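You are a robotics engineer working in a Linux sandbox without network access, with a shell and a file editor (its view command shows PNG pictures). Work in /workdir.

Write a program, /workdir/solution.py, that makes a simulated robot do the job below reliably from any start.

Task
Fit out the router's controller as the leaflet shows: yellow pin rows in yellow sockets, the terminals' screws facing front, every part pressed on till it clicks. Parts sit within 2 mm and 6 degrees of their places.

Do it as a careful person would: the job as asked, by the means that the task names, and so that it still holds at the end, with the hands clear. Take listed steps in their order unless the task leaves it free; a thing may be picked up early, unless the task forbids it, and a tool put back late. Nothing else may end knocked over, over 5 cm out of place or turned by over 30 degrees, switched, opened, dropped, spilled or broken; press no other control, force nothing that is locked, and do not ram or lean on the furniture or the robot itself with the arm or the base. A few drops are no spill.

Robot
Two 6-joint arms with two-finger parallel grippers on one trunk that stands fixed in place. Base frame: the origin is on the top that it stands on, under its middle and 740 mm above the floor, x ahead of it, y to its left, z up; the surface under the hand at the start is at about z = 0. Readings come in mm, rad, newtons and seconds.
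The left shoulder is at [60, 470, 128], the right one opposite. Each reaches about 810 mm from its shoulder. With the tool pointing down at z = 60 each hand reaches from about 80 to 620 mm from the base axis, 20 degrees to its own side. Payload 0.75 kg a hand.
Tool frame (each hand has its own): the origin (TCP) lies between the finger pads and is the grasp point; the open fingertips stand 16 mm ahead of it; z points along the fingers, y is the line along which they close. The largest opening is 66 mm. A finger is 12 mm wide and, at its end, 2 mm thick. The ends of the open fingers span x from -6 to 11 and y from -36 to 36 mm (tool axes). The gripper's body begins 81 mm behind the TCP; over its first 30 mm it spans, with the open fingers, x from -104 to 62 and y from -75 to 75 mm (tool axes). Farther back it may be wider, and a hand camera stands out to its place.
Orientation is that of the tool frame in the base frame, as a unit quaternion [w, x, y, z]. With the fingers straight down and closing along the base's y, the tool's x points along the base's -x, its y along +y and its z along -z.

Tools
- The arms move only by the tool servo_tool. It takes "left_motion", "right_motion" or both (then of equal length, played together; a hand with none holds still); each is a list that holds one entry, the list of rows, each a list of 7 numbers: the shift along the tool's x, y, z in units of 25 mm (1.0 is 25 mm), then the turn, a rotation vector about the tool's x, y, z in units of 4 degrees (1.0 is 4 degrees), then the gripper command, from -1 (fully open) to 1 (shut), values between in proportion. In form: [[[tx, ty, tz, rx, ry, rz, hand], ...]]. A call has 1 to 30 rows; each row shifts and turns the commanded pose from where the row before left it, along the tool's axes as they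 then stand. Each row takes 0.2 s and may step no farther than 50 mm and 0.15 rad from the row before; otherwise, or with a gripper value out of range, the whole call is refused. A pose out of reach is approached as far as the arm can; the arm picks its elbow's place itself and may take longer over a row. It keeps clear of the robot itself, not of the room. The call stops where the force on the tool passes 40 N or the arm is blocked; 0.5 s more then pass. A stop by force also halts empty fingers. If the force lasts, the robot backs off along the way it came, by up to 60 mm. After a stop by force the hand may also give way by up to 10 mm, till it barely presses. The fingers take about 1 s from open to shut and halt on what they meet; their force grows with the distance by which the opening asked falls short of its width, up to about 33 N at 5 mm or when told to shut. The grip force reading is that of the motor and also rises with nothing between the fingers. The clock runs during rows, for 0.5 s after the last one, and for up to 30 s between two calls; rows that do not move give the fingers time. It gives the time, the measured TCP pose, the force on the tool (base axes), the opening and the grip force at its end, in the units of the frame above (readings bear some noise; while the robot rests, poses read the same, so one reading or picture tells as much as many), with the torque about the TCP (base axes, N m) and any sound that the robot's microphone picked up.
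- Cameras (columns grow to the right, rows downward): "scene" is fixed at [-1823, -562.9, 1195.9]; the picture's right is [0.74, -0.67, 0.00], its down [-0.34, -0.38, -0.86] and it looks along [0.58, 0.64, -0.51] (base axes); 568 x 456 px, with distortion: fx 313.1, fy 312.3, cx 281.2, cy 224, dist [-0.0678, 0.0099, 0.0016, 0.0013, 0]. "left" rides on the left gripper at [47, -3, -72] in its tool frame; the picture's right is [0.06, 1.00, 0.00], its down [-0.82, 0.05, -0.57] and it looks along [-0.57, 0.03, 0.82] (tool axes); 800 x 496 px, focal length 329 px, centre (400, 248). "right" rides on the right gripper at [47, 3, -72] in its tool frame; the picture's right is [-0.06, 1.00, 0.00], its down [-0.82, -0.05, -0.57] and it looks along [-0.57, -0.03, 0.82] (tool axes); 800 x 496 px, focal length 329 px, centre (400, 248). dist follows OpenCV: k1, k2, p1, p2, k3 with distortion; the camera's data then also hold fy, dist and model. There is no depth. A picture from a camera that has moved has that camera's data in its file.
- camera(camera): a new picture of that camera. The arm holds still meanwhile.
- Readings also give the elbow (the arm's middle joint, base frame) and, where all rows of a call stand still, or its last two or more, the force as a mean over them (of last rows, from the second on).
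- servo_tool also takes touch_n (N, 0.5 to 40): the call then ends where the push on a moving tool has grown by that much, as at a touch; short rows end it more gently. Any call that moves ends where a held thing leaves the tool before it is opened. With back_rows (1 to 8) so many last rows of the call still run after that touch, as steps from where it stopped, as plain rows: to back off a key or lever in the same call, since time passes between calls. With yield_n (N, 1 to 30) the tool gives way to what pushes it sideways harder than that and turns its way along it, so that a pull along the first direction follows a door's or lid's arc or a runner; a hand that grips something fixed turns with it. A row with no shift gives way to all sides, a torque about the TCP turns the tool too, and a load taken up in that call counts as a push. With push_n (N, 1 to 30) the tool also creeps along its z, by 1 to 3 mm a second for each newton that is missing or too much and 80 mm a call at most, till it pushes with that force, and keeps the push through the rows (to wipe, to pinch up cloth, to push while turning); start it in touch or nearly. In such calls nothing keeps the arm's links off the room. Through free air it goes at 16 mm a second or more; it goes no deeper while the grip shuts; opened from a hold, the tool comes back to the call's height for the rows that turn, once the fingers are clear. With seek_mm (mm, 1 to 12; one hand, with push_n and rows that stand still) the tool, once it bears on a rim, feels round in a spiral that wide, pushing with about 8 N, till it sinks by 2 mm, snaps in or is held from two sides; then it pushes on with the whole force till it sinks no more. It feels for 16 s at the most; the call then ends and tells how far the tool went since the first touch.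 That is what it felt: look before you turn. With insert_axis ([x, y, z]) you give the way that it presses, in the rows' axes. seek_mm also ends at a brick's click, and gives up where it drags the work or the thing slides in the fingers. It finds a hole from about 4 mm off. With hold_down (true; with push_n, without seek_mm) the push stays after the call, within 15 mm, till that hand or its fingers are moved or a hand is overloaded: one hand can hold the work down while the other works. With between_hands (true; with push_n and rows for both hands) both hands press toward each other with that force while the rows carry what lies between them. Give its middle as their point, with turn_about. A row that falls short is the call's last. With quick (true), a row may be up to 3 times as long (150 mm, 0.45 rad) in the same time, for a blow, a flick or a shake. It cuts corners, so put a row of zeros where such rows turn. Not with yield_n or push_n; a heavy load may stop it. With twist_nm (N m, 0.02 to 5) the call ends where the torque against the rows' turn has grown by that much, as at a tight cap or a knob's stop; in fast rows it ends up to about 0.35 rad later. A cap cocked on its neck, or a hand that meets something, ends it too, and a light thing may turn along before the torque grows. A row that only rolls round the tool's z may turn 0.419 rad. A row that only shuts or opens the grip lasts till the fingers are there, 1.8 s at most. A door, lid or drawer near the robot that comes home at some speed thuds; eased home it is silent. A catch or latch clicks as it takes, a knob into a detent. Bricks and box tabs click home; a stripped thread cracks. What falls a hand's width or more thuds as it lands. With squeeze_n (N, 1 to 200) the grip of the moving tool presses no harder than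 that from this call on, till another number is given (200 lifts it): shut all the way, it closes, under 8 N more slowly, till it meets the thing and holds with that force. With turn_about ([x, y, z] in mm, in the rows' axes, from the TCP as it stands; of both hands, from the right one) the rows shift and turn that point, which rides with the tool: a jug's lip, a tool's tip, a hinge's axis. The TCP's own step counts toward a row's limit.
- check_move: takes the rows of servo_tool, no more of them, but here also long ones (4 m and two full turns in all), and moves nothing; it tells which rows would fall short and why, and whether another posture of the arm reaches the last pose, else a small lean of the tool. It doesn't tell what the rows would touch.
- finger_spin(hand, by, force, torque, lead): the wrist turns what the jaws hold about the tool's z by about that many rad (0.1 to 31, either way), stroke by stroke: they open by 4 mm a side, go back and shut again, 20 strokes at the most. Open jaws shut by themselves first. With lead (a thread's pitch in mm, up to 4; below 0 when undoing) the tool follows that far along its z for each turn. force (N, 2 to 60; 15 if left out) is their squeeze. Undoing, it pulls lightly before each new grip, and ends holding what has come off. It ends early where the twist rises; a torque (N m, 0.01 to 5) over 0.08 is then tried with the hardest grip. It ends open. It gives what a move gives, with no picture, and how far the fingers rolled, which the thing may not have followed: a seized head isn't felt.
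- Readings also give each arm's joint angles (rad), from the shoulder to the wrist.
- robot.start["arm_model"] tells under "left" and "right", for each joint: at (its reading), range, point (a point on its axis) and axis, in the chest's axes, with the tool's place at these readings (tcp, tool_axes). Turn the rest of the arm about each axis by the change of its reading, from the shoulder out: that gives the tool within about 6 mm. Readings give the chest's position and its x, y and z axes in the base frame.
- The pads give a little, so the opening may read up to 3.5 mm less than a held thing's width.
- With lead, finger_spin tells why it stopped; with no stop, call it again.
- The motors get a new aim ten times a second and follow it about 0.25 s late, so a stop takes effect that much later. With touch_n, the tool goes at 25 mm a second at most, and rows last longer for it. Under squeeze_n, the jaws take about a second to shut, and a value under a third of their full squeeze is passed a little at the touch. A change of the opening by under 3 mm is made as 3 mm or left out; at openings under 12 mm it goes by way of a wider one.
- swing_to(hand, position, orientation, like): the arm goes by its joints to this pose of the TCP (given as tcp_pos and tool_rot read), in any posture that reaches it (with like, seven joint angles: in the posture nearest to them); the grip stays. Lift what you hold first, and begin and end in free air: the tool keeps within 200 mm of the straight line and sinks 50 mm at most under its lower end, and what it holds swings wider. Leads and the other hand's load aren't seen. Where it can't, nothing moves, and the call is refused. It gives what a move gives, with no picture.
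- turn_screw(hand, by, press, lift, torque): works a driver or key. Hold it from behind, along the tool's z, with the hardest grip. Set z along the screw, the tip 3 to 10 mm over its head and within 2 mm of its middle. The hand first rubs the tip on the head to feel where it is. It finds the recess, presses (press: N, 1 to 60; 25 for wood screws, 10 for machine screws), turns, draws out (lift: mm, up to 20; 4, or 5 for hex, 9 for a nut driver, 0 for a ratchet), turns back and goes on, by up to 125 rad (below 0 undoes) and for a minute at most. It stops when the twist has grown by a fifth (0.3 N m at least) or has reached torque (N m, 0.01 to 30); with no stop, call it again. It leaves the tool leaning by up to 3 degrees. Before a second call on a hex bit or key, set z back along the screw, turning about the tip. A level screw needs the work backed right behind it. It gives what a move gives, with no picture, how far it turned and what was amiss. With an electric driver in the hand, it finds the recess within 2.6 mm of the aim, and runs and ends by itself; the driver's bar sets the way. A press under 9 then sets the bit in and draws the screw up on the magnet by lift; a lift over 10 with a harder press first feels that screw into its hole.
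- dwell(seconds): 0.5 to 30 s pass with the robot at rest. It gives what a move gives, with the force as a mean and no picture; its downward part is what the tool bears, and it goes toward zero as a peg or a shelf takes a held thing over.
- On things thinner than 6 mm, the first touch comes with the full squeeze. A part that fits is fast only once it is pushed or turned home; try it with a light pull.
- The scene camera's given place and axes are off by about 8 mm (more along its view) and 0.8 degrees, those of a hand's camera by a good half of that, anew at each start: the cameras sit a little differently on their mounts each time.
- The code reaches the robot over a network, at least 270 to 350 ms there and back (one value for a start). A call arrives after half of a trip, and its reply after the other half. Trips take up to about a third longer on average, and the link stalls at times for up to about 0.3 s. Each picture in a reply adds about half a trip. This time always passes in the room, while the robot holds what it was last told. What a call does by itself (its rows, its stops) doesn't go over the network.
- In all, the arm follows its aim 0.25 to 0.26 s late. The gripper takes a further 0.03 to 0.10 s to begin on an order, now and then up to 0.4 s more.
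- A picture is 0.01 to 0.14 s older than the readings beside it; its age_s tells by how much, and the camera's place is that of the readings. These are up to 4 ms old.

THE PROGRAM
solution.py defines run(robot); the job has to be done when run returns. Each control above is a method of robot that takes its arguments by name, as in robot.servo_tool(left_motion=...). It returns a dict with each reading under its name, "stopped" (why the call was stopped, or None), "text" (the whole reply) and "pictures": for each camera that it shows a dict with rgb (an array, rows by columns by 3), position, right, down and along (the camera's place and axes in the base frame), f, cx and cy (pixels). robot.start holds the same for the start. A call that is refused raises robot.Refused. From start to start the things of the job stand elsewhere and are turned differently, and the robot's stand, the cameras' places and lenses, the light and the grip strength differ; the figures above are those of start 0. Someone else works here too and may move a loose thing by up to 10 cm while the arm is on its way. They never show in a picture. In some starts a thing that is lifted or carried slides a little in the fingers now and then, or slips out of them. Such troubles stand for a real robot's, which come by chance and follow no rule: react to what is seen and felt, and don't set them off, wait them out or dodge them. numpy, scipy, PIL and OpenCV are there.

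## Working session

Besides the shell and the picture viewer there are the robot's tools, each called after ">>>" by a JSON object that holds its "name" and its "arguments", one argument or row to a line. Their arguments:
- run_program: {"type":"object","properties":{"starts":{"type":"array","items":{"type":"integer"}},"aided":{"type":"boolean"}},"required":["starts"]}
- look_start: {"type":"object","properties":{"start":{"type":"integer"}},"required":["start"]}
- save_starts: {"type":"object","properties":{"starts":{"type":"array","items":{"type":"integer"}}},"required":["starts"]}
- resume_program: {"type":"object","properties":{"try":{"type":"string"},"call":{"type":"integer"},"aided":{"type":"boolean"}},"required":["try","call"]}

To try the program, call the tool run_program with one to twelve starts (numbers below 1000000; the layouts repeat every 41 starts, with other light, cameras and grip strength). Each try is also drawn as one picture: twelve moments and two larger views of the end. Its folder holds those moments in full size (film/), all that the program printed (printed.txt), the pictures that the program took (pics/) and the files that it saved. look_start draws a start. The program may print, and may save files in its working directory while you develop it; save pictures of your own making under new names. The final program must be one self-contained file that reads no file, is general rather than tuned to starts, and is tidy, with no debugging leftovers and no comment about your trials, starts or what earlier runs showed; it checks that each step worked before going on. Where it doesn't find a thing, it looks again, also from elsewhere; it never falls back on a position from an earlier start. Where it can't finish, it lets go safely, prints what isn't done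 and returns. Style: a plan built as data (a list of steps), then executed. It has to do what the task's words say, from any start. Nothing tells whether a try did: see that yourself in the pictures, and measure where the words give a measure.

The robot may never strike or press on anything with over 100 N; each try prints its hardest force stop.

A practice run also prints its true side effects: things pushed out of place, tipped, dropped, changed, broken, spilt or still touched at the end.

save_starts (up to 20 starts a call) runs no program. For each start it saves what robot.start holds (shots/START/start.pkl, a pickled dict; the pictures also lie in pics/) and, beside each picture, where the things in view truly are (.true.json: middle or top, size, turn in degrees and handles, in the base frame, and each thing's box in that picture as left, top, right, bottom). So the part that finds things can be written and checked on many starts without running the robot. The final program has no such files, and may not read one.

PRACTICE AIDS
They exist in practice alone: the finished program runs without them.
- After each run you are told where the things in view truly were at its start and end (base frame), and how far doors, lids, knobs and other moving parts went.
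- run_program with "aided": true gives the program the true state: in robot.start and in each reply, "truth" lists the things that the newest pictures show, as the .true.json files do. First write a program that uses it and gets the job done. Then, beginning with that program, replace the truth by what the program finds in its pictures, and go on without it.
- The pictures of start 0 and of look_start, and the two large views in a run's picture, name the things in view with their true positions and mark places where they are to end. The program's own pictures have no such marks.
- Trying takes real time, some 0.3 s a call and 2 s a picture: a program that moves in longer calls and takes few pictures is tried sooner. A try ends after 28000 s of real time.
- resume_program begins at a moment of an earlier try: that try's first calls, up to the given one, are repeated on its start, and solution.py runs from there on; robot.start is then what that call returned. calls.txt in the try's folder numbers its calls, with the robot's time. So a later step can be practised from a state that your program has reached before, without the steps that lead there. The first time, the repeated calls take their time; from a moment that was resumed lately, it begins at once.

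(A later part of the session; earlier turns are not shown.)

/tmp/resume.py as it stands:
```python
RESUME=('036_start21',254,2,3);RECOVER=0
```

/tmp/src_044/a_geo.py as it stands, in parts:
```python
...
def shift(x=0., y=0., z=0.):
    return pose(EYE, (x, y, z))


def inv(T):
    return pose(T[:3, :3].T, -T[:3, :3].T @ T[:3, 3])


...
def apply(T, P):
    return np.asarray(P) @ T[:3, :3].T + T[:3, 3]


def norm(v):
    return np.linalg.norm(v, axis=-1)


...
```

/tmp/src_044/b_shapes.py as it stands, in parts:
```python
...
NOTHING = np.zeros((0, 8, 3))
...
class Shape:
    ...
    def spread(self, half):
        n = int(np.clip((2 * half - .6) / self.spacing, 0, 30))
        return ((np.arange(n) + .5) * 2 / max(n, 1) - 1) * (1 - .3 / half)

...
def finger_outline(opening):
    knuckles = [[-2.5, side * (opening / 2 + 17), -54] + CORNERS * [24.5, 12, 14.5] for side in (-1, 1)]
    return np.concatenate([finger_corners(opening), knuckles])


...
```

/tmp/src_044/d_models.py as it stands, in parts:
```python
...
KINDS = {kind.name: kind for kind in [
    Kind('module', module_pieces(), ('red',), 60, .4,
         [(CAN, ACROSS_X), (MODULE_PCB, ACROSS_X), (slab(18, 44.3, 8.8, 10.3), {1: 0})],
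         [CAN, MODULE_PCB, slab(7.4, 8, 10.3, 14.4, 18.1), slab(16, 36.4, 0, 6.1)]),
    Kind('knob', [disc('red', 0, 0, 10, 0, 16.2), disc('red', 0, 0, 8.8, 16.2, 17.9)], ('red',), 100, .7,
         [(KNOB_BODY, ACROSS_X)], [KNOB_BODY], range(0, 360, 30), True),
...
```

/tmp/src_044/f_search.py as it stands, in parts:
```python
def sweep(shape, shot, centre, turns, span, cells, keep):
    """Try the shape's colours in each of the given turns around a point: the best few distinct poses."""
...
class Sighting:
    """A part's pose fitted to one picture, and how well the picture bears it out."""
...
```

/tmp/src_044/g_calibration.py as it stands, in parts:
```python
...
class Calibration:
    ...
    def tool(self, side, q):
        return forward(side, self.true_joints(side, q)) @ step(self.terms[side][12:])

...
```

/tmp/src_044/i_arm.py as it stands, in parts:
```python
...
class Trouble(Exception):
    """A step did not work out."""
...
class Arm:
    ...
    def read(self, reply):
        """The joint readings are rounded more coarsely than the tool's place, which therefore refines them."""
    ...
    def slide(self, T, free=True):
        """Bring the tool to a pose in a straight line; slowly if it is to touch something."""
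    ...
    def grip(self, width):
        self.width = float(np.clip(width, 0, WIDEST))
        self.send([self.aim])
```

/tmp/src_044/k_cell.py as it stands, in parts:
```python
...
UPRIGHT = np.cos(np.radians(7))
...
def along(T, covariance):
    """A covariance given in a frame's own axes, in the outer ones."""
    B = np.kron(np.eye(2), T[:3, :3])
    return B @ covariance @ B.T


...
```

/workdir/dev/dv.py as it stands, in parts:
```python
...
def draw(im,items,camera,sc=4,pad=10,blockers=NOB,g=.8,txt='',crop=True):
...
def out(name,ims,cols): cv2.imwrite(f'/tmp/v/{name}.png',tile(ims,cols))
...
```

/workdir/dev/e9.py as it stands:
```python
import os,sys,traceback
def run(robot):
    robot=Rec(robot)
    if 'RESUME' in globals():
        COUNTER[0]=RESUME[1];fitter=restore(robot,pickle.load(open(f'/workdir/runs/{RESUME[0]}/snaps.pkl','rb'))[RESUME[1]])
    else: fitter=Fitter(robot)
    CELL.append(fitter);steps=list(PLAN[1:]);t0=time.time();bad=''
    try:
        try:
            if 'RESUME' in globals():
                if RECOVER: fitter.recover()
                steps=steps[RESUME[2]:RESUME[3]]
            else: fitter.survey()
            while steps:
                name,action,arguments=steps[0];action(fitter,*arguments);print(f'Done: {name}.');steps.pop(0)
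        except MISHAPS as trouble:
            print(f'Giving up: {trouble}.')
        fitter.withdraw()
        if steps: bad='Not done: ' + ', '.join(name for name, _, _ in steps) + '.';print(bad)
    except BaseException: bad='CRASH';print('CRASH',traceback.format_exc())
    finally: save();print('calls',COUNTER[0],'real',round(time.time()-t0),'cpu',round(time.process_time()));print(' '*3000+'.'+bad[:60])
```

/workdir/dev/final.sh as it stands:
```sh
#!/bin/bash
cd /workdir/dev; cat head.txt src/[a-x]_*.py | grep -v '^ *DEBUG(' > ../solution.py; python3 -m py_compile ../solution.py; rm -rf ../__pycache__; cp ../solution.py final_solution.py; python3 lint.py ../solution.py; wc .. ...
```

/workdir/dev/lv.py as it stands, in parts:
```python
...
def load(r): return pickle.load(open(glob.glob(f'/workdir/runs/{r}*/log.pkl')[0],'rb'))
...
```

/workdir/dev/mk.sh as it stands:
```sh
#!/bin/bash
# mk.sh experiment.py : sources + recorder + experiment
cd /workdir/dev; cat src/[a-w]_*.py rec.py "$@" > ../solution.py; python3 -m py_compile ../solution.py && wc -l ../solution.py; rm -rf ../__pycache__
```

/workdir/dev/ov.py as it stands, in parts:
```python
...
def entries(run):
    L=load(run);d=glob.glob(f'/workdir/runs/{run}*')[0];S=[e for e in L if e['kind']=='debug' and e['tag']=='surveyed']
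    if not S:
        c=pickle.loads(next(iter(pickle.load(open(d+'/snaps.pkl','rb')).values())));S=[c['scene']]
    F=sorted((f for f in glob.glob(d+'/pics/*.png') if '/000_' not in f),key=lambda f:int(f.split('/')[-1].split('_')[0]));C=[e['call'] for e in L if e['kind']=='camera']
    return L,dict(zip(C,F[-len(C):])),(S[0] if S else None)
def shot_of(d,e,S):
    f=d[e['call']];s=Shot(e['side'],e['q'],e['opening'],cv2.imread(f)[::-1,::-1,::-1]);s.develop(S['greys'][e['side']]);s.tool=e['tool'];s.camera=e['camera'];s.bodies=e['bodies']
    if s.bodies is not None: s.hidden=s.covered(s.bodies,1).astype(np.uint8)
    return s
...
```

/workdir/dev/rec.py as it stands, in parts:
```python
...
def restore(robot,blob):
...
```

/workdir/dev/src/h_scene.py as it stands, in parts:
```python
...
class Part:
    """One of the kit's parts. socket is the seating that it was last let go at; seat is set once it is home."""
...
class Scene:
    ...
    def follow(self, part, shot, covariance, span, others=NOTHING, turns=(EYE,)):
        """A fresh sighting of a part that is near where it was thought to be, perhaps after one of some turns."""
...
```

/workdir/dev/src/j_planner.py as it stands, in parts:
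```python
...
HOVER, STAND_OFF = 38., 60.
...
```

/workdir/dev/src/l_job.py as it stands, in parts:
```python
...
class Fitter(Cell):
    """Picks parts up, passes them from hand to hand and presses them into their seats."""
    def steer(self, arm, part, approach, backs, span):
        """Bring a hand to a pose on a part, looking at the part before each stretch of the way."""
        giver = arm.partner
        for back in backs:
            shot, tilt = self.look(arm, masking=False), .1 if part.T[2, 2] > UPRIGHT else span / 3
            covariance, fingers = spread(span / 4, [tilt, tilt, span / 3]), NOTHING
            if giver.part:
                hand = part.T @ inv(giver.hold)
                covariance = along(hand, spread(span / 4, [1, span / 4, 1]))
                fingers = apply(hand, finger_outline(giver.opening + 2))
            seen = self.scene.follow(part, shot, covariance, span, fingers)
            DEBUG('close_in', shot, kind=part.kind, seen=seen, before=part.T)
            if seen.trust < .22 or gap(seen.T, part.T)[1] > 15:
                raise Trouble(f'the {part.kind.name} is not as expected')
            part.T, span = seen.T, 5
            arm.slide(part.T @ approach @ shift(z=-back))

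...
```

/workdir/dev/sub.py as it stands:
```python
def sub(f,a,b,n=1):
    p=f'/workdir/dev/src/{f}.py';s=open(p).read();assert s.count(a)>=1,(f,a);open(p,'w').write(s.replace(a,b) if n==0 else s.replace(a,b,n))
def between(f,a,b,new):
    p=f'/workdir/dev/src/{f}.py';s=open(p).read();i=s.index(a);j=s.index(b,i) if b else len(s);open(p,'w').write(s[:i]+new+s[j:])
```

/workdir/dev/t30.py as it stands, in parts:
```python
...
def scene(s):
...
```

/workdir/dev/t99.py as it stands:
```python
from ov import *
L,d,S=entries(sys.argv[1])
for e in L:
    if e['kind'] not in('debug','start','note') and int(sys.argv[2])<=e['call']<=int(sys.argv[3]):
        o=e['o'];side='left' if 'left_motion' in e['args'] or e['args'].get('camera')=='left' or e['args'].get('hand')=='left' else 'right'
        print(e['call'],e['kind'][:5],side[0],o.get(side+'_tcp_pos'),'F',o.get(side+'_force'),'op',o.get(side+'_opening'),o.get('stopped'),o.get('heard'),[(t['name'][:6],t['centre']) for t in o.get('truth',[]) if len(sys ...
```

```bash
cd /workdir/dev; export OMP_NUM_THREADS=1 OPENBLAS_NUM_THREADS=1; cat ov.py | cut -c1-260; python3 ov.py 045_start33 c150 88 90 97 99 106 108; cat src/f_search.py | sed -n 1,94p
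```

```text
# ov.py run sel... : overlays of debug entries. sel = call number or tag[:name]
from dv import *
def entries(run):
    L=load(run);d=glob.glob(f'/workdir/runs/{run}*')[0];S=[e for e in L if e['kind']=='debug' and e['tag']=='surveyed']
    if not S:
        c=pickle.loads(next(iter(pickle.load(open(d+'/snaps.pkl','rb')).values())));S=[c['scene']]
    F=sorted((f for f in glob.glob(d+'/pics/*.png') if '/000_' not in f),key=lambda f:int(f.split('/')[-1].split('_')[0]));C=[e['call'] for e in L if e['kind']=='camera']
    return L,dict(zip(C,F[-len(C):])),(S[0] if S else None)
def shot_of(d,e,S):
    f=d[e['call']];s=Shot(e['side'],e['q'],e['opening'],cv2.imread(f)[::-1,::-1,::-1]);s.develop(S['greys'][e['side']]);s.tool=e['tool'];s.camera=e['camera'];s.bodies=e['bodies']
    if s.bodies is not None: s.hidden=s.covered(s.bodies,1).astype(np.uint8)
    return s
if __name__=='__main__':
    L,d,S=entries(sys.argv[1]);mode=sys.argv[2];ims=[];D=[e for e in L if e['kind']=='debug' and 'camera' in e]
    for sel in sys.argv[3:]:
        t,*n=sel.split(':');E=[e for e in D if (str(e['call'])==t or e['tag']==t) and (not n or n[0] in e.get('name','board'))]
        for call in sorted({e['call'] for e in E}):
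            es=[e for e in E if e['call']==call];s=shot_of(d,es[0],S);items=[(KINDS[e['name']].shape if 'name' in e else ASSEMBLY if e.get('covered') else BOARD,e['T']) for e in es if 'T' in e];txt=f"{call} {es[0]['tag']} {es[0].get('trust',0):.2f}"
            if mode[0]=='c':
                items=items[::-1];txt=f"{call} {es[-1]['tag']} {es[-1].get('trust',0):.2f}";n=int(mode[1:] or 260);p=project(apply(inv(s.camera)@items[0][1],items[0][0].points));r=np.ptp(p,axis=0).max()/2+18
                ims.append(cv2.resize(draw(s.image,items,s.camera,n/2/r,crop=r,blockers=Solids(s.bodies),txt=txt),(n,n),interpolation=cv2.INTER_AREA))
            elif not items: ims.append(cv2.resize(bgr(s.image,.8),None,fx=float(mode),fy=float(mode)))
            else: ims.append(draw(s.image,items,s.camera,float(mode),blockers=Solids(s.bodies),crop=False,txt=txt))
    out('o',ims,min(len(ims),1560//int(mode[1:] or 260) if mode[0]=='c' else max(1,int(2/float(mode)))))


def sweep(shape, shot, centre, turns, span, cells, keep):
    """Try the shape's colours in each of the given turns around a point: the best few distinct poses."""
    eye = shot.camera[:3, 3]
    far, z = norm(centre - eye), unit(centre - eye)
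    x = unit(np.cross(shot.camera[:3, 1], z))
    axes = np.array([x, np.cross(z, x), z])
    pitch = shape.radius / cells
    extra = int(span / pitch) + 1

    def rays(n):
        g = np.arange(-n, n + 1) * pitch / far
        return np.dstack([*np.meshgrid(g, g), np.ones((2 * n + 1, 2 * n + 1))]) @ axes

    at = shot.pixels(eye + far * cv2.resize(rays(cells + extra), None, fx=2, fy=2))
    index, materials = colour_index(sample(shot.image, at)), np.unique(shape.material[:-1])
    seen = in_frame(at, 0) * (1 - sample(shot.hidden, at, cv2.INTER_NEAREST)) * sample(shot.plain, at)
    maps = np.array([cv2.resize(MERIT[m][index] * seen, None, fx=.5, fy=.5, interpolation=cv2.INTER_AREA)
                     for m in materials])
    windows = np.lib.stride_tricks.sliding_window_view(maps, (2 * cells + 1,) * 2, axis=(1, 2))
    windows = windows.transpose(1, 2, 0, 3, 4).reshape((2 * extra + 1) ** 2, -1)
    lines = rays(cells).reshape(-1, 3)
    labels = np.array([shape.material[shape.cast(shape.middle - far * z @ R, lines @ R)[1]] for R in turns])
    scores = (labels[:, None] == materials[:, None]).reshape(len(turns), -1).astype(np.float32) @ windows.T
    found = []
    for i in np.argsort(-scores.max(1)):
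        if len(found) < keep and all(np.trace(turns[i].T @ T[:3, :3]) < 2.9 for T in found):
            down, across = np.array(divmod(scores[i].argmax(), 2 * extra + 1)) - extra
            found.append(pose(turns[i], centre + (across * axes[0] + down * axes[1]) * pitch - turns[i] @ shape.middle))
    return found


def painted(shape, T, shot, pixels):
    """The material that the shape shows at these pixels, -1 beside it."""
    view = inv(T) @ shot.camera
    return shape.material[shape.cast(view[:3, 3], sight_lines(pixels) @ view[:3, :3].T)[1]]


def patch(shape, T, shot):
    """Pixels around the shape, the colour of each (-1 where it is out of sight) and the area that each stands for."""
    at = np.clip(shot.pixels(apply(T, shape.points)), -400, 1200)
    low, high = at.min(0).astype(int), at.max(0).astype(int) + 2
    stride = 1 + int((high - low).max() / 110)
    pixels = np.mgrid[low[0]:high[0]:stride, low[1]:high[1]:stride].reshape(2, -1).T
    u, v = np.clip(pixels, 0, [WIDTH - 1, HEIGHT - 1]).T
    return pixels, np.where(in_frame(pixels, 0) & (shot.hidden[v, u] == 0), shot.index[v, u], -1), stride ** 2


def agreement(shape, T, shot):
    """How well the picture's colours bear the pose out, the area in view (pixels), and its share of the whole."""
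    pixels, colours, area = patch(shape, T, shot)
    material = painted(shape, T, shot, pixels)
    on = (material >= 0) & (colours >= 0)
    merits, (u, v) = MERIT[material[on], colours[on]], pixels[on].T
    weights = area * shot.plain[v, u] * np.where(shot.glare[v, u] & (merits < .5), .1, 1)
    return merits @ weights, weights.sum(), on.sum() / max((material >= 0).sum(), 1)


def resting_turns(sides, yaw_step):
    """Orientations with a face (sides 1), an edge (2) or a corner (3) downward."""
    turns = []
    for down in np.array(list(np.ndindex(3, 3, 3))) - 1.:
        if np.abs(down).sum() in sides:
            across = unit(np.cross(down, [.3, .5, .81]))
            lying = np.array([across, np.cross(across, unit(down)), -unit(down)])
            turns += [rz(a) @ lying for a in range(0, 360, yaw_step)]
    return np.array(turns)


FLAT, LEANING = resting_turns((1,), 10), resting_turns((2, 3), 15)
STANDING = np.array([rz(a) for a in range(0, 360, 5)])
NEARBY = np.array([rot(np.radians(7) * (np.array(d) - 2)) for d in np.ndindex(5, 5, 5)])


def lean(T):
    """The smallest turn that would lay one of the thing's faces level."""
    axis = T[:3, np.abs(T[2, :3]).argmax()]
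    swing = np.cross(axis * np.sign(axis[2]), UP)
    return unit(swing) * np.arcsin(min(norm(swing), 1))


class Sighting:
    """A part's pose fitted to one picture, and how well the picture bears it out."""

    def __init__(self, kind, shot, T, covariance, start=None, others=NOTHING, reach=14):
        shape = kind.shape
        self.distance = norm(apply(T, shape.middle) - shot.camera[:3, 3])
        first = int(np.clip(shape.radius * FOCAL / self.distance / 11, 4, reach))
        self.T, _, self.edges = shot.fit(shape, T, covariance, (*range(first, 2, -2), 3, 2, 2, 2), others, start)
        merit, area, self.share = agreement(shape, self.T, shot)
        self.score = merit * (1 + .8 * self.edges)
        self.match = np.clip(merit / (area + 20) / kind.vivid, 0, 1)
        self.trust = self.edges * self.match * min(.4 + .75 * self.share, 1)
```

View /tmp/v/o.png

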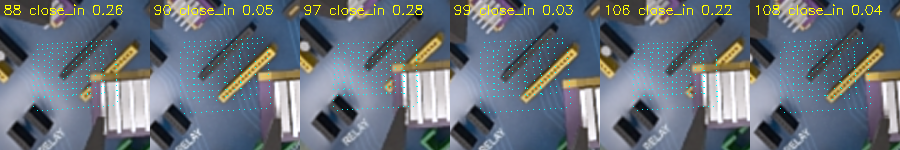

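```bash
cd /workdir/dev; export OMP_NUM_THREADS=1 OPENBLAS_NUM_THREADS=1; cat > t107.py <<'E'
from ov import *
L,d,S=entries(sys.argv[1]);ims=[]
for call in map(int,sys.argv[2:]):
    e=[e for e in L if e['kind']=='debug' and e['call']==call and 'before' in e][0];s=shot_of(d,e,S);k=KINDS[e['name']]
    ims.append(draw(s.image,[(k.shape,e['before']),(k.shape,e['T'])],s.camera,2.4,crop=130,txt=str(call)))
out('o',ims,2)
E
python3 t107.py 045_start33 88 97
```

```text
(no output)
```

View /tmp/v/o.png

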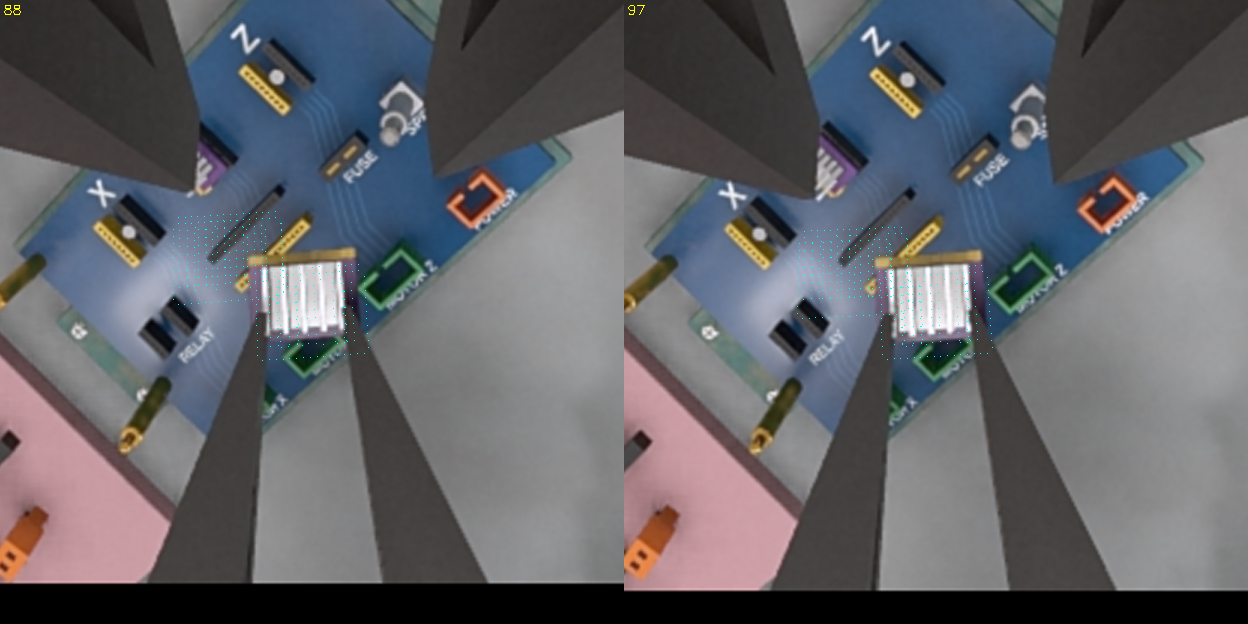

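```bash
cd /workdir/dev; export OMP_NUM_THREADS=1 OPENBLAS_NUM_THREADS=1; cat > t108.py <<'E'
# candidates of follow() at every close_in
from ov import *
exec(open('rec.py').read().split('def f6')[0])
res=[]
for dd in sorted(glob.glob('/workdir/runs/'+sys.argv[1]+'_*')):
    run=dd.split('/')[-1]
    try: L,d,S=entries(run);SN=pickle.load(open(dd+'/snaps.pkl','rb'))
    except Exception as x: continue
    span=5
    for e in L:
        if e['kind']!='debug': continue
        span={'PASS':15,'PICK':10,'TAMP':6,'SHOVE':6}.get(e['tag'],span)
        if e['tag']!='close_in' or e['call'] not in SN: continue
        c=restore(None,SN[e['call']]);arm=c.arms[e['side']];giver=arm.partner;shot=shot_of(d,e,S);k=KINDS[e['name']];T0=e['before']
        tilt=.1 if T0[2,2]>UPRIGHT else span/3
        cov,fingers=spread(span/4,[tilt,tilt,span/3]),NOTHING
        if giver.part:
            hand=T0@inv(giver.hold);cov=along(hand,spread(span/4,[1,span/4,1]));fingers=apply(hand,finger_outline(giver.opening+2))
        centre=apply(T0,k.shape.middle);found=[Sighting(k,shot,T0,cov,None,fingers)]
        for T in sweep(k.shape,shot,centre,[T0[:3,:3]],span,26 if k.name=='cover' else 17,1):
            found.append(Sighting(k,shot,T0,cov,T,apply(shift(*apply(T,k.shape.middle)-centre),fingers)))
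        a,b=found;g=norm(apply(a.T,k.shape.middle)-apply(b.T,k.shape.middle))
        res.append((run,e['call'],k.name,span,g,a.score,a.trust,a.edges,b.score,b.trust,b.edges,norm(apply(a.T,k.shape.middle)-centre),norm(apply(b.T,k.shape.middle)-centre)))
        span=5
print(len(res))
for r in res:
    if r[4]>1.5 and ((r[5]>r[8])!=(r[6]>r[9]) or max(r[6],r[9])<.45): print(r[0][:3],r[0][9:],r[1],r[2][:6],r[3],'apart %.1f | a score %.0f trust %.2f edges %.2f | b score %.0f trust %.2f edges %.2f | moved %.1f %.1f'%r[4:])
E
(python3 t108.py 045 > /tmp/a.txt &  python3 t108.py '04[23]' > /tmp/b.txt; wait); cat /tmp/a.txt /tmp/b.txt
```

```text
272
045 33 88 driver 15 apart 17.4 | a score 210 trust 0.09 edges 0.27 | b score 658 trust 0.26 edges 0.26 | moved 1.8 18.4
045 33 90 driver 5 apart 4.0 | a score -116 trust 0.00 edges 0.19 | b score 249 trust 0.05 edges 0.16 | moved 0.5 4.3
045 33 97 driver 15 apart 15.5 | a score 673 trust 0.53 edges 0.57 | b score 712 trust 0.28 edges 0.28 | moved 2.3 17.2
045 33 99 driver 5 apart 6.2 | a score -417 trust 0.00 edges 0.27 | b score 155 trust 0.03 edges 0.16 | moved 0.2 6.3
045 33 106 driver 15 apart 16.3 | a score 359 trust 0.26 edges 0.49 | b score 634 trust 0.22 edges 0.22 | moved 2.2 17.4
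045 33 108 driver 5 apart 5.6 | a score -100 trust 0.00 edges 0.23 | b score 209 trust 0.04 edges 0.17 | moved 0.5 5.7
576
042 31 418 driver 15 apart 17.8 | a score 189 trust 0.11 edges 0.37 | b score 905 trust 0.15 edges 0.15 | moved 2.3 17.5
042 70 124 driver 10 apart 6.1 | a score -1914 trust 0.00 edges 0.02 | b score -1883 trust 0.00 edges 0.05 | moved 0.1 6.2
043 31 199 driver 15 apart 20.1 | a score 648 trust 0.53 edges 0.62 | b score 839 trust 0.12 edges 0.12 | moved 3.1 17.4
043 71 300 fuse 15 apart 2.5 | a score 11 trust 0.02 edges 0.49 | b score 55 trust 0.16 edges 0.65 | moved 1.4 3.0
```

```bash
cd /workdir/dev; export OMP_NUM_THREADS=1 OPENBLAS_NUM_THREADS=1; python3 - <<'E'
s=open('t108.py').read()
i=s.index("        centre=apply(T0");j=s.index("        a,b=found")
s=s[:i]+"""        centre=apply(T0,k.shape.middle);p=Part(k);p.T=T0
        if span==5: continue
        found=[c.scene.follow(p,shot,cov,r,fingers) for r in (5,span)]
"""+s[j:]
s=s.replace("if r[4]>1.5 and ((r[5]>r[8])!=(r[6]>r[9]) or max(r[6],r[9])<.45):","if r[4]>1.5 or max(r[6],r[9])<.4:")
open('t109.py','w').write(s)
E
(python3 t109.py '04[15]' > /tmp/a.txt &  python3 t109.py '04[23]' > /tmp/b.txt; wait); cat /tmp/a.txt /tmp/b.txt
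```

```text
249
041 29 143 driver 15 apart 15.9 | a score 440 trust 0.52 edges 0.76 | b score 340 trust 0.14 edges 0.20 | moved 4.8 14.3
045 33 88 driver 15 apart 16.3 | a score 662 trust 0.61 edges 0.70 | b score 658 trust 0.26 edges 0.26 | moved 4.4 18.4
045 33 97 driver 15 apart 15.5 | a score 673 trust 0.53 edges 0.57 | b score 712 trust 0.28 edges 0.28 | moved 2.3 17.2
045 33 106 driver 15 apart 16.1 | a score 677 trust 0.64 edges 0.69 | b score 634 trust 0.22 edges 0.22 | moved 4.9 17.4
254
042 31 418 driver 15 apart 20.6 | a score 1169 trust 0.80 edges 0.80 | b score 905 trust 0.15 edges 0.15 | moved 5.0 17.5
042 70 124 driver 10 apart 1.8 | a score -1841 trust 0.00 edges 0.01 | b score -1883 trust 0.00 edges 0.05 | moved 4.5 6.2
043 31 199 driver 15 apart 19.2 | a score 1324 trust 0.85 edges 0.85 | b score 839 trust 0.12 edges 0.12 | moved 4.3 17.4
043 71 300 fuse 15 apart 0.0 | a score 55 trust 0.16 edges 0.65 | b score 55 trust 0.16 edges 0.65 | moved 3.0 3.0
```

```bash
cd /workdir/dev; export OMP_NUM_THREADS=1 OPENBLAS_NUM_THREADS=1; cat > ed_tmp.py <<'E'
from sub import *
sub('l_job',"""            seen = self.scene.follow(part, shot, covariance, span, fingers)
""","""            seen = max((self.scene.follow(part, shot, covariance, reach, fingers) for reach in {5, span}),
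                       key=lambda seen: seen.trust)
""")
E
python3 ed_tmp.py; cat > t110.py <<'E'
from ov import *
n=0
for dd in sorted(glob.glob('/workdir/runs/04[0-5]_*')):
    try: L=pickle.load(open(dd+'/log.pkl','rb'))
    except Exception: continue
    C={e['call']:e for e in L if e['kind'] not in('debug','start','note')};last=None
    for e in L:
        if e['kind']!='debug': continue
        if e['tag'] in('PICK','PASS'): last=e
        if e['tag']=='gripped':
            n+=1;m=e['miss']
            if (np.abs(m)>=[1.3,1.5,1]).any():
                s=last['side'];print(dd[-11:],e['call'],last['tag'],last['name'][:6],m.round(1),'F before',C[e['call']-1]['o'].get(s+'_force'),'after',C[e['call']]['o'].get(s+'_force'),round(e['opening']-e['width'],1))
print(n)
E
python3 t110.py
```

```text
041_start27 39 PICK driver [-0.7  0.5 -2.5] F before [-3.2, 7.9, 4.9] after [-4.3, 7.2, 5.6] -0.7
041_start27 60 PICK driver [ 1.7 -0.5 -2.5] F before [-3.9, 6.9, 4.5] after [2.3, -3.5, 8.6] -0.7
041_start27 243 PICK relay [-0.7  0.4 -1.3] F before [-2.9, 6.4, 5.5] after [-3.3, 6.0, 2.5] -0.8
041_start27 294 PICK fuse [-0.4  1.3 -2.1] F before [-0.9, 0.1, 7.4] after [-1.4, 0.0, 8.9] -1.3
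041_start28 53 PASS driver [-0.9  0.3 -1.9] F before [0.0, -4.8, 8.5] after [-1.7, 6.3, 1.6] -4.6
041_start28 72 PASS driver [-0.7  0.2 -2.1] F before [-3.6, 9.8, 2.4] after [2.3, -10.0, 8.9] -5.4
041_start29 39 PICK driver [-0.2  0.2 -1.2] F before [3.9, -3.9, 9.5] after [3.1, -6.0, 8.0] -0.9
041_start29 137 PICK driver [-0.1 -2.5  0.5] F before [-7.8, -12.4, 1.9] after [-8.8, -15.2, 5.7] -0.6
041_start31 551 PICK fuse [ 0.1  0.9 -1.8] F before [-1.1, -0.9, 10.7] after [0.2, 2.9, 15.6] -0.8
042_start31 639 PICK fuse [ 0.1  1.1 -1.7] F before [-3.5, 2.0, 10.5] after [-3.8, 3.3, 14.4] -0.8
042_start67 274 PICK fuse [ 0.4 -0.2 -1.5] F before [1.2, -4.1, 8.0] after [0.9, -2.2, 6.4] -0.9
042_start67 290 PASS fuse [0.6 0.3 1.4] F before [2.5, 13.2, 1.2] after [2.9, 12.4, 0.5] -0.9
042_start68 39 PICK driver [-0.4 -0.2 -1.6] F before [-3.5, 5.7, 6.4] after [-3.5, 4.7, 7.5] -0.7
042_start68 269 PICK fuse [ 0.4  0.9 -1.3] F before [-1.0, -1.9, 9.7] after [-1.4, -0.5, 11.5] -0.9
042_start69 52 PASS driver [-1.2  0.8 -1.5] F before [-0.1, -0.9, 7.1] after [0.2, -2.2, 5.8] -4.2
042_start69 419 PICK fuse [-0.4  0.3 -1.3] F before [-3.6, 1.5, 16.5] after [-1.7, -1.3, 10.0] -1.2
042_start72 350 PICK fuse [ 0.6  1.  -1.8] F before [-0.1, 0.8, 10.8] after [-2.8, 6.5, 12.4] -0.9
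042_start72 445 PICK motor  [-0.  -0.7 -1.7] F before [-7.1, 10.6, -0.5] after [-1.0, 1.4, 2.5] -0.7
043_start31 347 PICK fuse [ 0.  -0.6 -1. ] F before [0.0, 0.2, 9.9] after [-0.4, 0.8, 9.3] -0.8
043_start70 255 PICK fuse [-0.1 -0.3 -1.3] F before [-2.2, -3.9, 5.8] after [-3.6, -11.8, 2.5] -1.0
043_start71 192 PICK module [ 0.2  0.1 -1.3] F before [-1.9, 2.5, 4.9] after [-1.2, 6.1, 1.9] -0.9
043_start71 292 PICK fuse [-0.6  1.3 -1.7] F before [-6.0, -7.1, 5.4] after [-5.1, -4.1, 3.3] -1.1
045_start33 317 PICK fuse [-0.2  0.4 -1.2] F before [-4.3, 3.3, 5.0] after [-5.4, -0.7, 8.4] -0.9
045_start36 258 PICK fuse [ 0.1  0.4 -1.4] F before [0.0, 1.7, 12.9] after [-0.2, 1.2, 10.3] -1.4
045_start74 246 PICK fuse [ 1.  -0.4 -1.6] F before [-4.1, 2.1, 13.9] after [-4.4, -1.4, 14.3] -0.8
045_start76 145 PICK driver [ 1.9 -2.4 -0.5] F before [-0.4, -0.1, 4.0] after [-0.4, 3.5, 4.4] -0.8
490
```

```bash
cd /workdir/dev; cat > /tmp/force.py <<'E'
_release=Fitter.release;_ONCE=[1]
def _rel(self,arm,opening,back=HOVER):
    if back==STAND_OFF and _ONCE:
        _ONCE.pop();arm.part=None;arm.grip(opening);arm.slide(arm.tool@shift(z=-1.5));raise Trouble('forced hold-up')
    _release(self,arm,opening,back)
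Fitter.release=_rel
E
echo "RESUME=('045_start33',83,0,1);RECOVER=0" > /tmp/resume.py; ./mk.sh /tmp/resume.py /tmp/force.py e9.py
```

```text
2413 ../solution.py
```

>>> {"name": "resume_program", "arguments": {
  "try": "045_start33",
  "call": 83,
  "aided": true
}}

```text
start 33: the program ran to its end; ended at 545 s after 124 calls; force stops 0; side effects: none; picture: runs/046_start33/film.png
truly, at the start (base frame, mm): stepper driver middle [396.0, -116.0, 11.0], turned 22.0 degrees; processor module middle [386.0, -59.0, 8.0], turned -63.0 degrees; relay middle [379.0, 109.0, 8.0], turned 89.0 degrees; fuse middle [332.0, 294.0, 12.0], turned -146.0 degrees; motor terminal middle [289.0, 187.0, 21.0], turned -61.0 degrees; cover middle [192.0, -269.0, 8.0], turned -11.0 degrees; fan middle [525.0, -303.0, 14.0], turned 93.0 degrees; controller leaflet middle [548.0, -13.0, 133.0], turned -85.0 degrees
truly, at the end (base frame, mm): stepper driver middle [301.0, -46.0, 23.0], turned -89.0 degrees; processor module middle [386.0, -59.0, 8.0], turned -63.0 degrees; cover middle [192.0, -269.0, 8.0], turned -11.0 degrees; fan middle [525.0, -303.0, 14.0], turned 93.0 degrees; speed knob middle [240.0, -154.0, 9.0], turned -77.0 degrees; stop pin middle [280.0, -558.0, 26.0], turned -90.0 degrees; rest button middle [225.0, -558.0, 21.0], turned -90.0 degrees; heel post middle [335.0, -580.0, 31.0], turned -90.0 degrees; stop pin middle [280.0, -610.0, 26.0], turned -90.0 degrees; rest button middle [225.0, -610.0, 21.0], turned -90.0 degrees; heel post middle [335.0, -640.0, 31.0], turned -90.0 degrees; stop pin middle [280.0, -662.0, 26.0], turned -90.0 degrees; rest button middle [225.0, -662.0, 21.0], turned -90.0 degrees
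                                                                                                                                                                                                                                                                                                                                                                                                                                                                                                                                                                                                                                                                                                                                                                                                                                                                                                                                                                                                                                                                                                                                                                                                                                                                                                                                                                                                                                                                                                                                                                                                                                                                                                                                                                                                                                                                                                                                                                                                                                                                                                                                                                                                                                                                                                                                                                                                                                                                                                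                                                                                                  .
```

```bash
cd /workdir/dev; cut -c1-150 ../runs/046_start33/printed.txt | grep -v -E "^ +\.|board edges|gauge|pressed" | head -60
```

```text
83 PASS driver side right cost 4.28 width 14.2 opening 28.2
86 inspect driver trust 0.91 share 0.96 px 2.77 moved [0.0, -0.0, 0.0, -0.0, -0.1, 0.0]
88 close_in driver trust 0.72 share 1.00 moved [-3.2, 0.5, 1.8, 0.3, -2.2, -0.6]
90 close_in driver trust 0.64 share 1.00 moved [0.1, -0.0, -0.1, -0.1, -0.4, -0.2]
92 close_in driver trust 0.66 share 1.00 moved [0.0, 0.1, -0.5, 0.2, -0.1, 0.2]
94 gripped opening 12.9 width 14.2 miss [-0.25, 0.31, 0.06]
Backing off: forced hold-up.
101 inspect driver trust 0.89 share 0.96 px 2.41 moved [-0.4, 0.1, 0.9, -0.8, 2.1, 0.1]
101 PASS driver side right cost 2.87 width 14.2 opening 28.2
Backing off: the left arm was held up.
The driver has slipped out of the fingers.
110 examine driver trust 0.85 share 1.00 moved [1.1, -1.5, 0.9, 1.4, -0.8, -0.5]
110 PICK driver side right cost 0.63 at [397.0, -118.0, 12.0] tilt 179.7 width 20.3 opening 34.3 lean 0.3
112 close_in driver trust 0.57 share 1.00 moved [-0.8, -0.2, -0.8, 0.0, -0.0, -0.3]
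114 close_in driver trust 0.77 share 1.00 moved [1.1, -0.0, -0.3, 0.4, -3.2, 0.1]
116 gripped opening 19.6 width 20.3 miss [-0.18, 0.1, -0.39]
118 inspect driver trust 0.74 share 0.92 px 1.7 moved [0.1, -0.1, 0.3, -0.0, 0.9, 0.0]
118 PASS driver side left cost 0.3 width 11.1 opening 25.1
121 inspect driver trust 0.87 share 0.93 px 6.23 moved [-1.7, 0.1, 0.5, 0.0, 0.8, 0.0]
123 close_in driver trust 0.86 share 1.00 moved [0.7, -1.5, -0.7, -1.8, -0.5, -0.2]
125 close_in driver trust 0.76 share 1.00 moved [0.3, -0.5, 0.7, 0.7, -0.0, -0.2]
127 close_in driver trust 0.74 share 1.00 moved [-0.1, -0.2, 0.6, -0.7, -0.1, 0.1]
129 gripped opening 9.8 width 11.1 miss [0.59, -1.12, -0.54]
135 inspect driver trust 0.78 share 0.76 px 0.16 moved [0.6, -0.1, -0.0, 0.4, 0.5, 0.0]
135 SEAT driver side left cost 0.0 y 46.0 opening 24.8 tool [2.5, -0.0, 29.5, -0.0, 179.6, 0.6]
138 inspect driver trust 0.76 share 0.76 px 0.67 moved [0.0, 0.0, 0.0, 0.0, -0.1, 0.0]
140 inspect driver trust 0.73 share 0.76 px 0.72 moved [0.0, 0.0, 0.0, 0.0, -0.1, 0.0]
143 inspect driver trust 0.73 share 0.76 px 0.77 moved [0.0, 0.0, 0.0, 0.0, -0.1, 0.0]
152 SEATED clicked True
153 check driver trust 0.75 share 1.00 moved [-0.2, 0.0, -0.7, -0.6, -0.3, 0.4]
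153 STANDS driver stands [-0.74, 0.34, -0.6]
156 examine driver trust 0.20 share 1.00 moved [0.7, 14.6, -2.3, 18.4, -87.8, -35.2]
158 examine driver trust 0.13 share 1.00 moved [-0.7, 16.0, -5.7, 18.7, -117.4, -26.8]
Backing off: the driver is not where it was.
160 examine driver trust 0.89 share 1.00 moved [-0.5, 0.1, -0.2, -1.4, -5.6, -0.1]
160 PICK driver side left cost 1.68 at [162.0, -111.0, 12.0] tilt 179.42 width 20.3 opening 34.3 lean 15.12
163 close_in driver trust 0.80 share 1.00 moved [-1.7, -0.5, 0.2, 0.2, -0.8, 0.4]
165 close_in driver trust 0.77 share 1.00 moved [0.1, -0.0, -0.3, 0.2, -0.0, 0.2]
170 gripped opening 19.6 width 20.3 miss [-0.14, -0.29, -0.15]
172 inspect driver trust 0.86 share 0.91 px 1.0 moved [0.4, 0.2, 0.2, -0.1, 0.3, -0.1]
172 PASS driver side right cost 0.3 width 11.1 opening 25.1
176 inspect driver trust 0.23 share 0.91 px 1.1 moved [-0.0, -0.0, -0.0, -0.0, -0.0, 0.0]
178 close_in driver trust 0.94 share 1.00 moved [0.1, 1.4, -0.7, 0.2, 0.2, -0.0]
180 close_in driver trust 0.87 share 1.00 moved [-0.1, -0.9, 0.3, -0.3, 0.3, -0.1]
182 close_in driver trust 0.81 share 1.00 moved [0.0, -0.2, 0.2, -0.4, -0.0, 0.1]
184 gripped opening 9.8 width 11.1 miss [-0.71, 1.08, 0.14]
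189 inspect driver trust 0.77 share 0.78 px 0.09 moved [0.2, -0.0, 0.2, -0.4, 0.1, 0.2]
189 SEAT driver side right cost 0.0 y -46.0 opening 24.8 tool [3.5, 0.2, 29.1, -0.3, 179.8, -0.6]
192 inspect driver trust 0.80 share 0.78 px 0.85 moved [0.0, 0.0, 0.0, 0.0, -0.0, 0.0]
194 inspect driver trust 0.80 share 0.78 px 1.01 moved [0.0, 0.0, 0.0, 0.0, -0.0, 0.0]
197 inspect driver trust 0.81 share 0.78 px 0.82 moved [0.0, 0.0, 0.0, 0.0, -0.0, 0.0]
205 SEATED clicked True
206 check driver trust 0.87 share 1.00 moved [-0.2, 0.1, -0.0, 0.3, -0.4, 0.5]
206 STANDS driver stands [-0.02, 0.37, 0.33]
Done: fit the stepper drivers.
calls 207 real 264 cpu 38
                                                                                                                                                      
```

```bash
cd /workdir/dev; python3 t99.py 046_start33 101 103 2>/dev/null | cut -c1-200; ./final.sh; md5sum ../solution.py
```

```text
101 camer l None F None op None None None 
102 servo r [285.7, -390.6, 270.5] F [-1.8, -1.5, -4.0] op 22.7 None None 
103 servo l [234.7, -68.3, 278.4] F [-2.2, 1.2, -0.2] op 0.0 stopped in row 30 (left hand): the held thing left the tool; the commanded pose is now the measured one thud 
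twice MERIT
twice MATERIAL
  2334  14711 117613 ../solution.py
bcc72e952d8b256ef684bdb079a04751  ../solution.py
```

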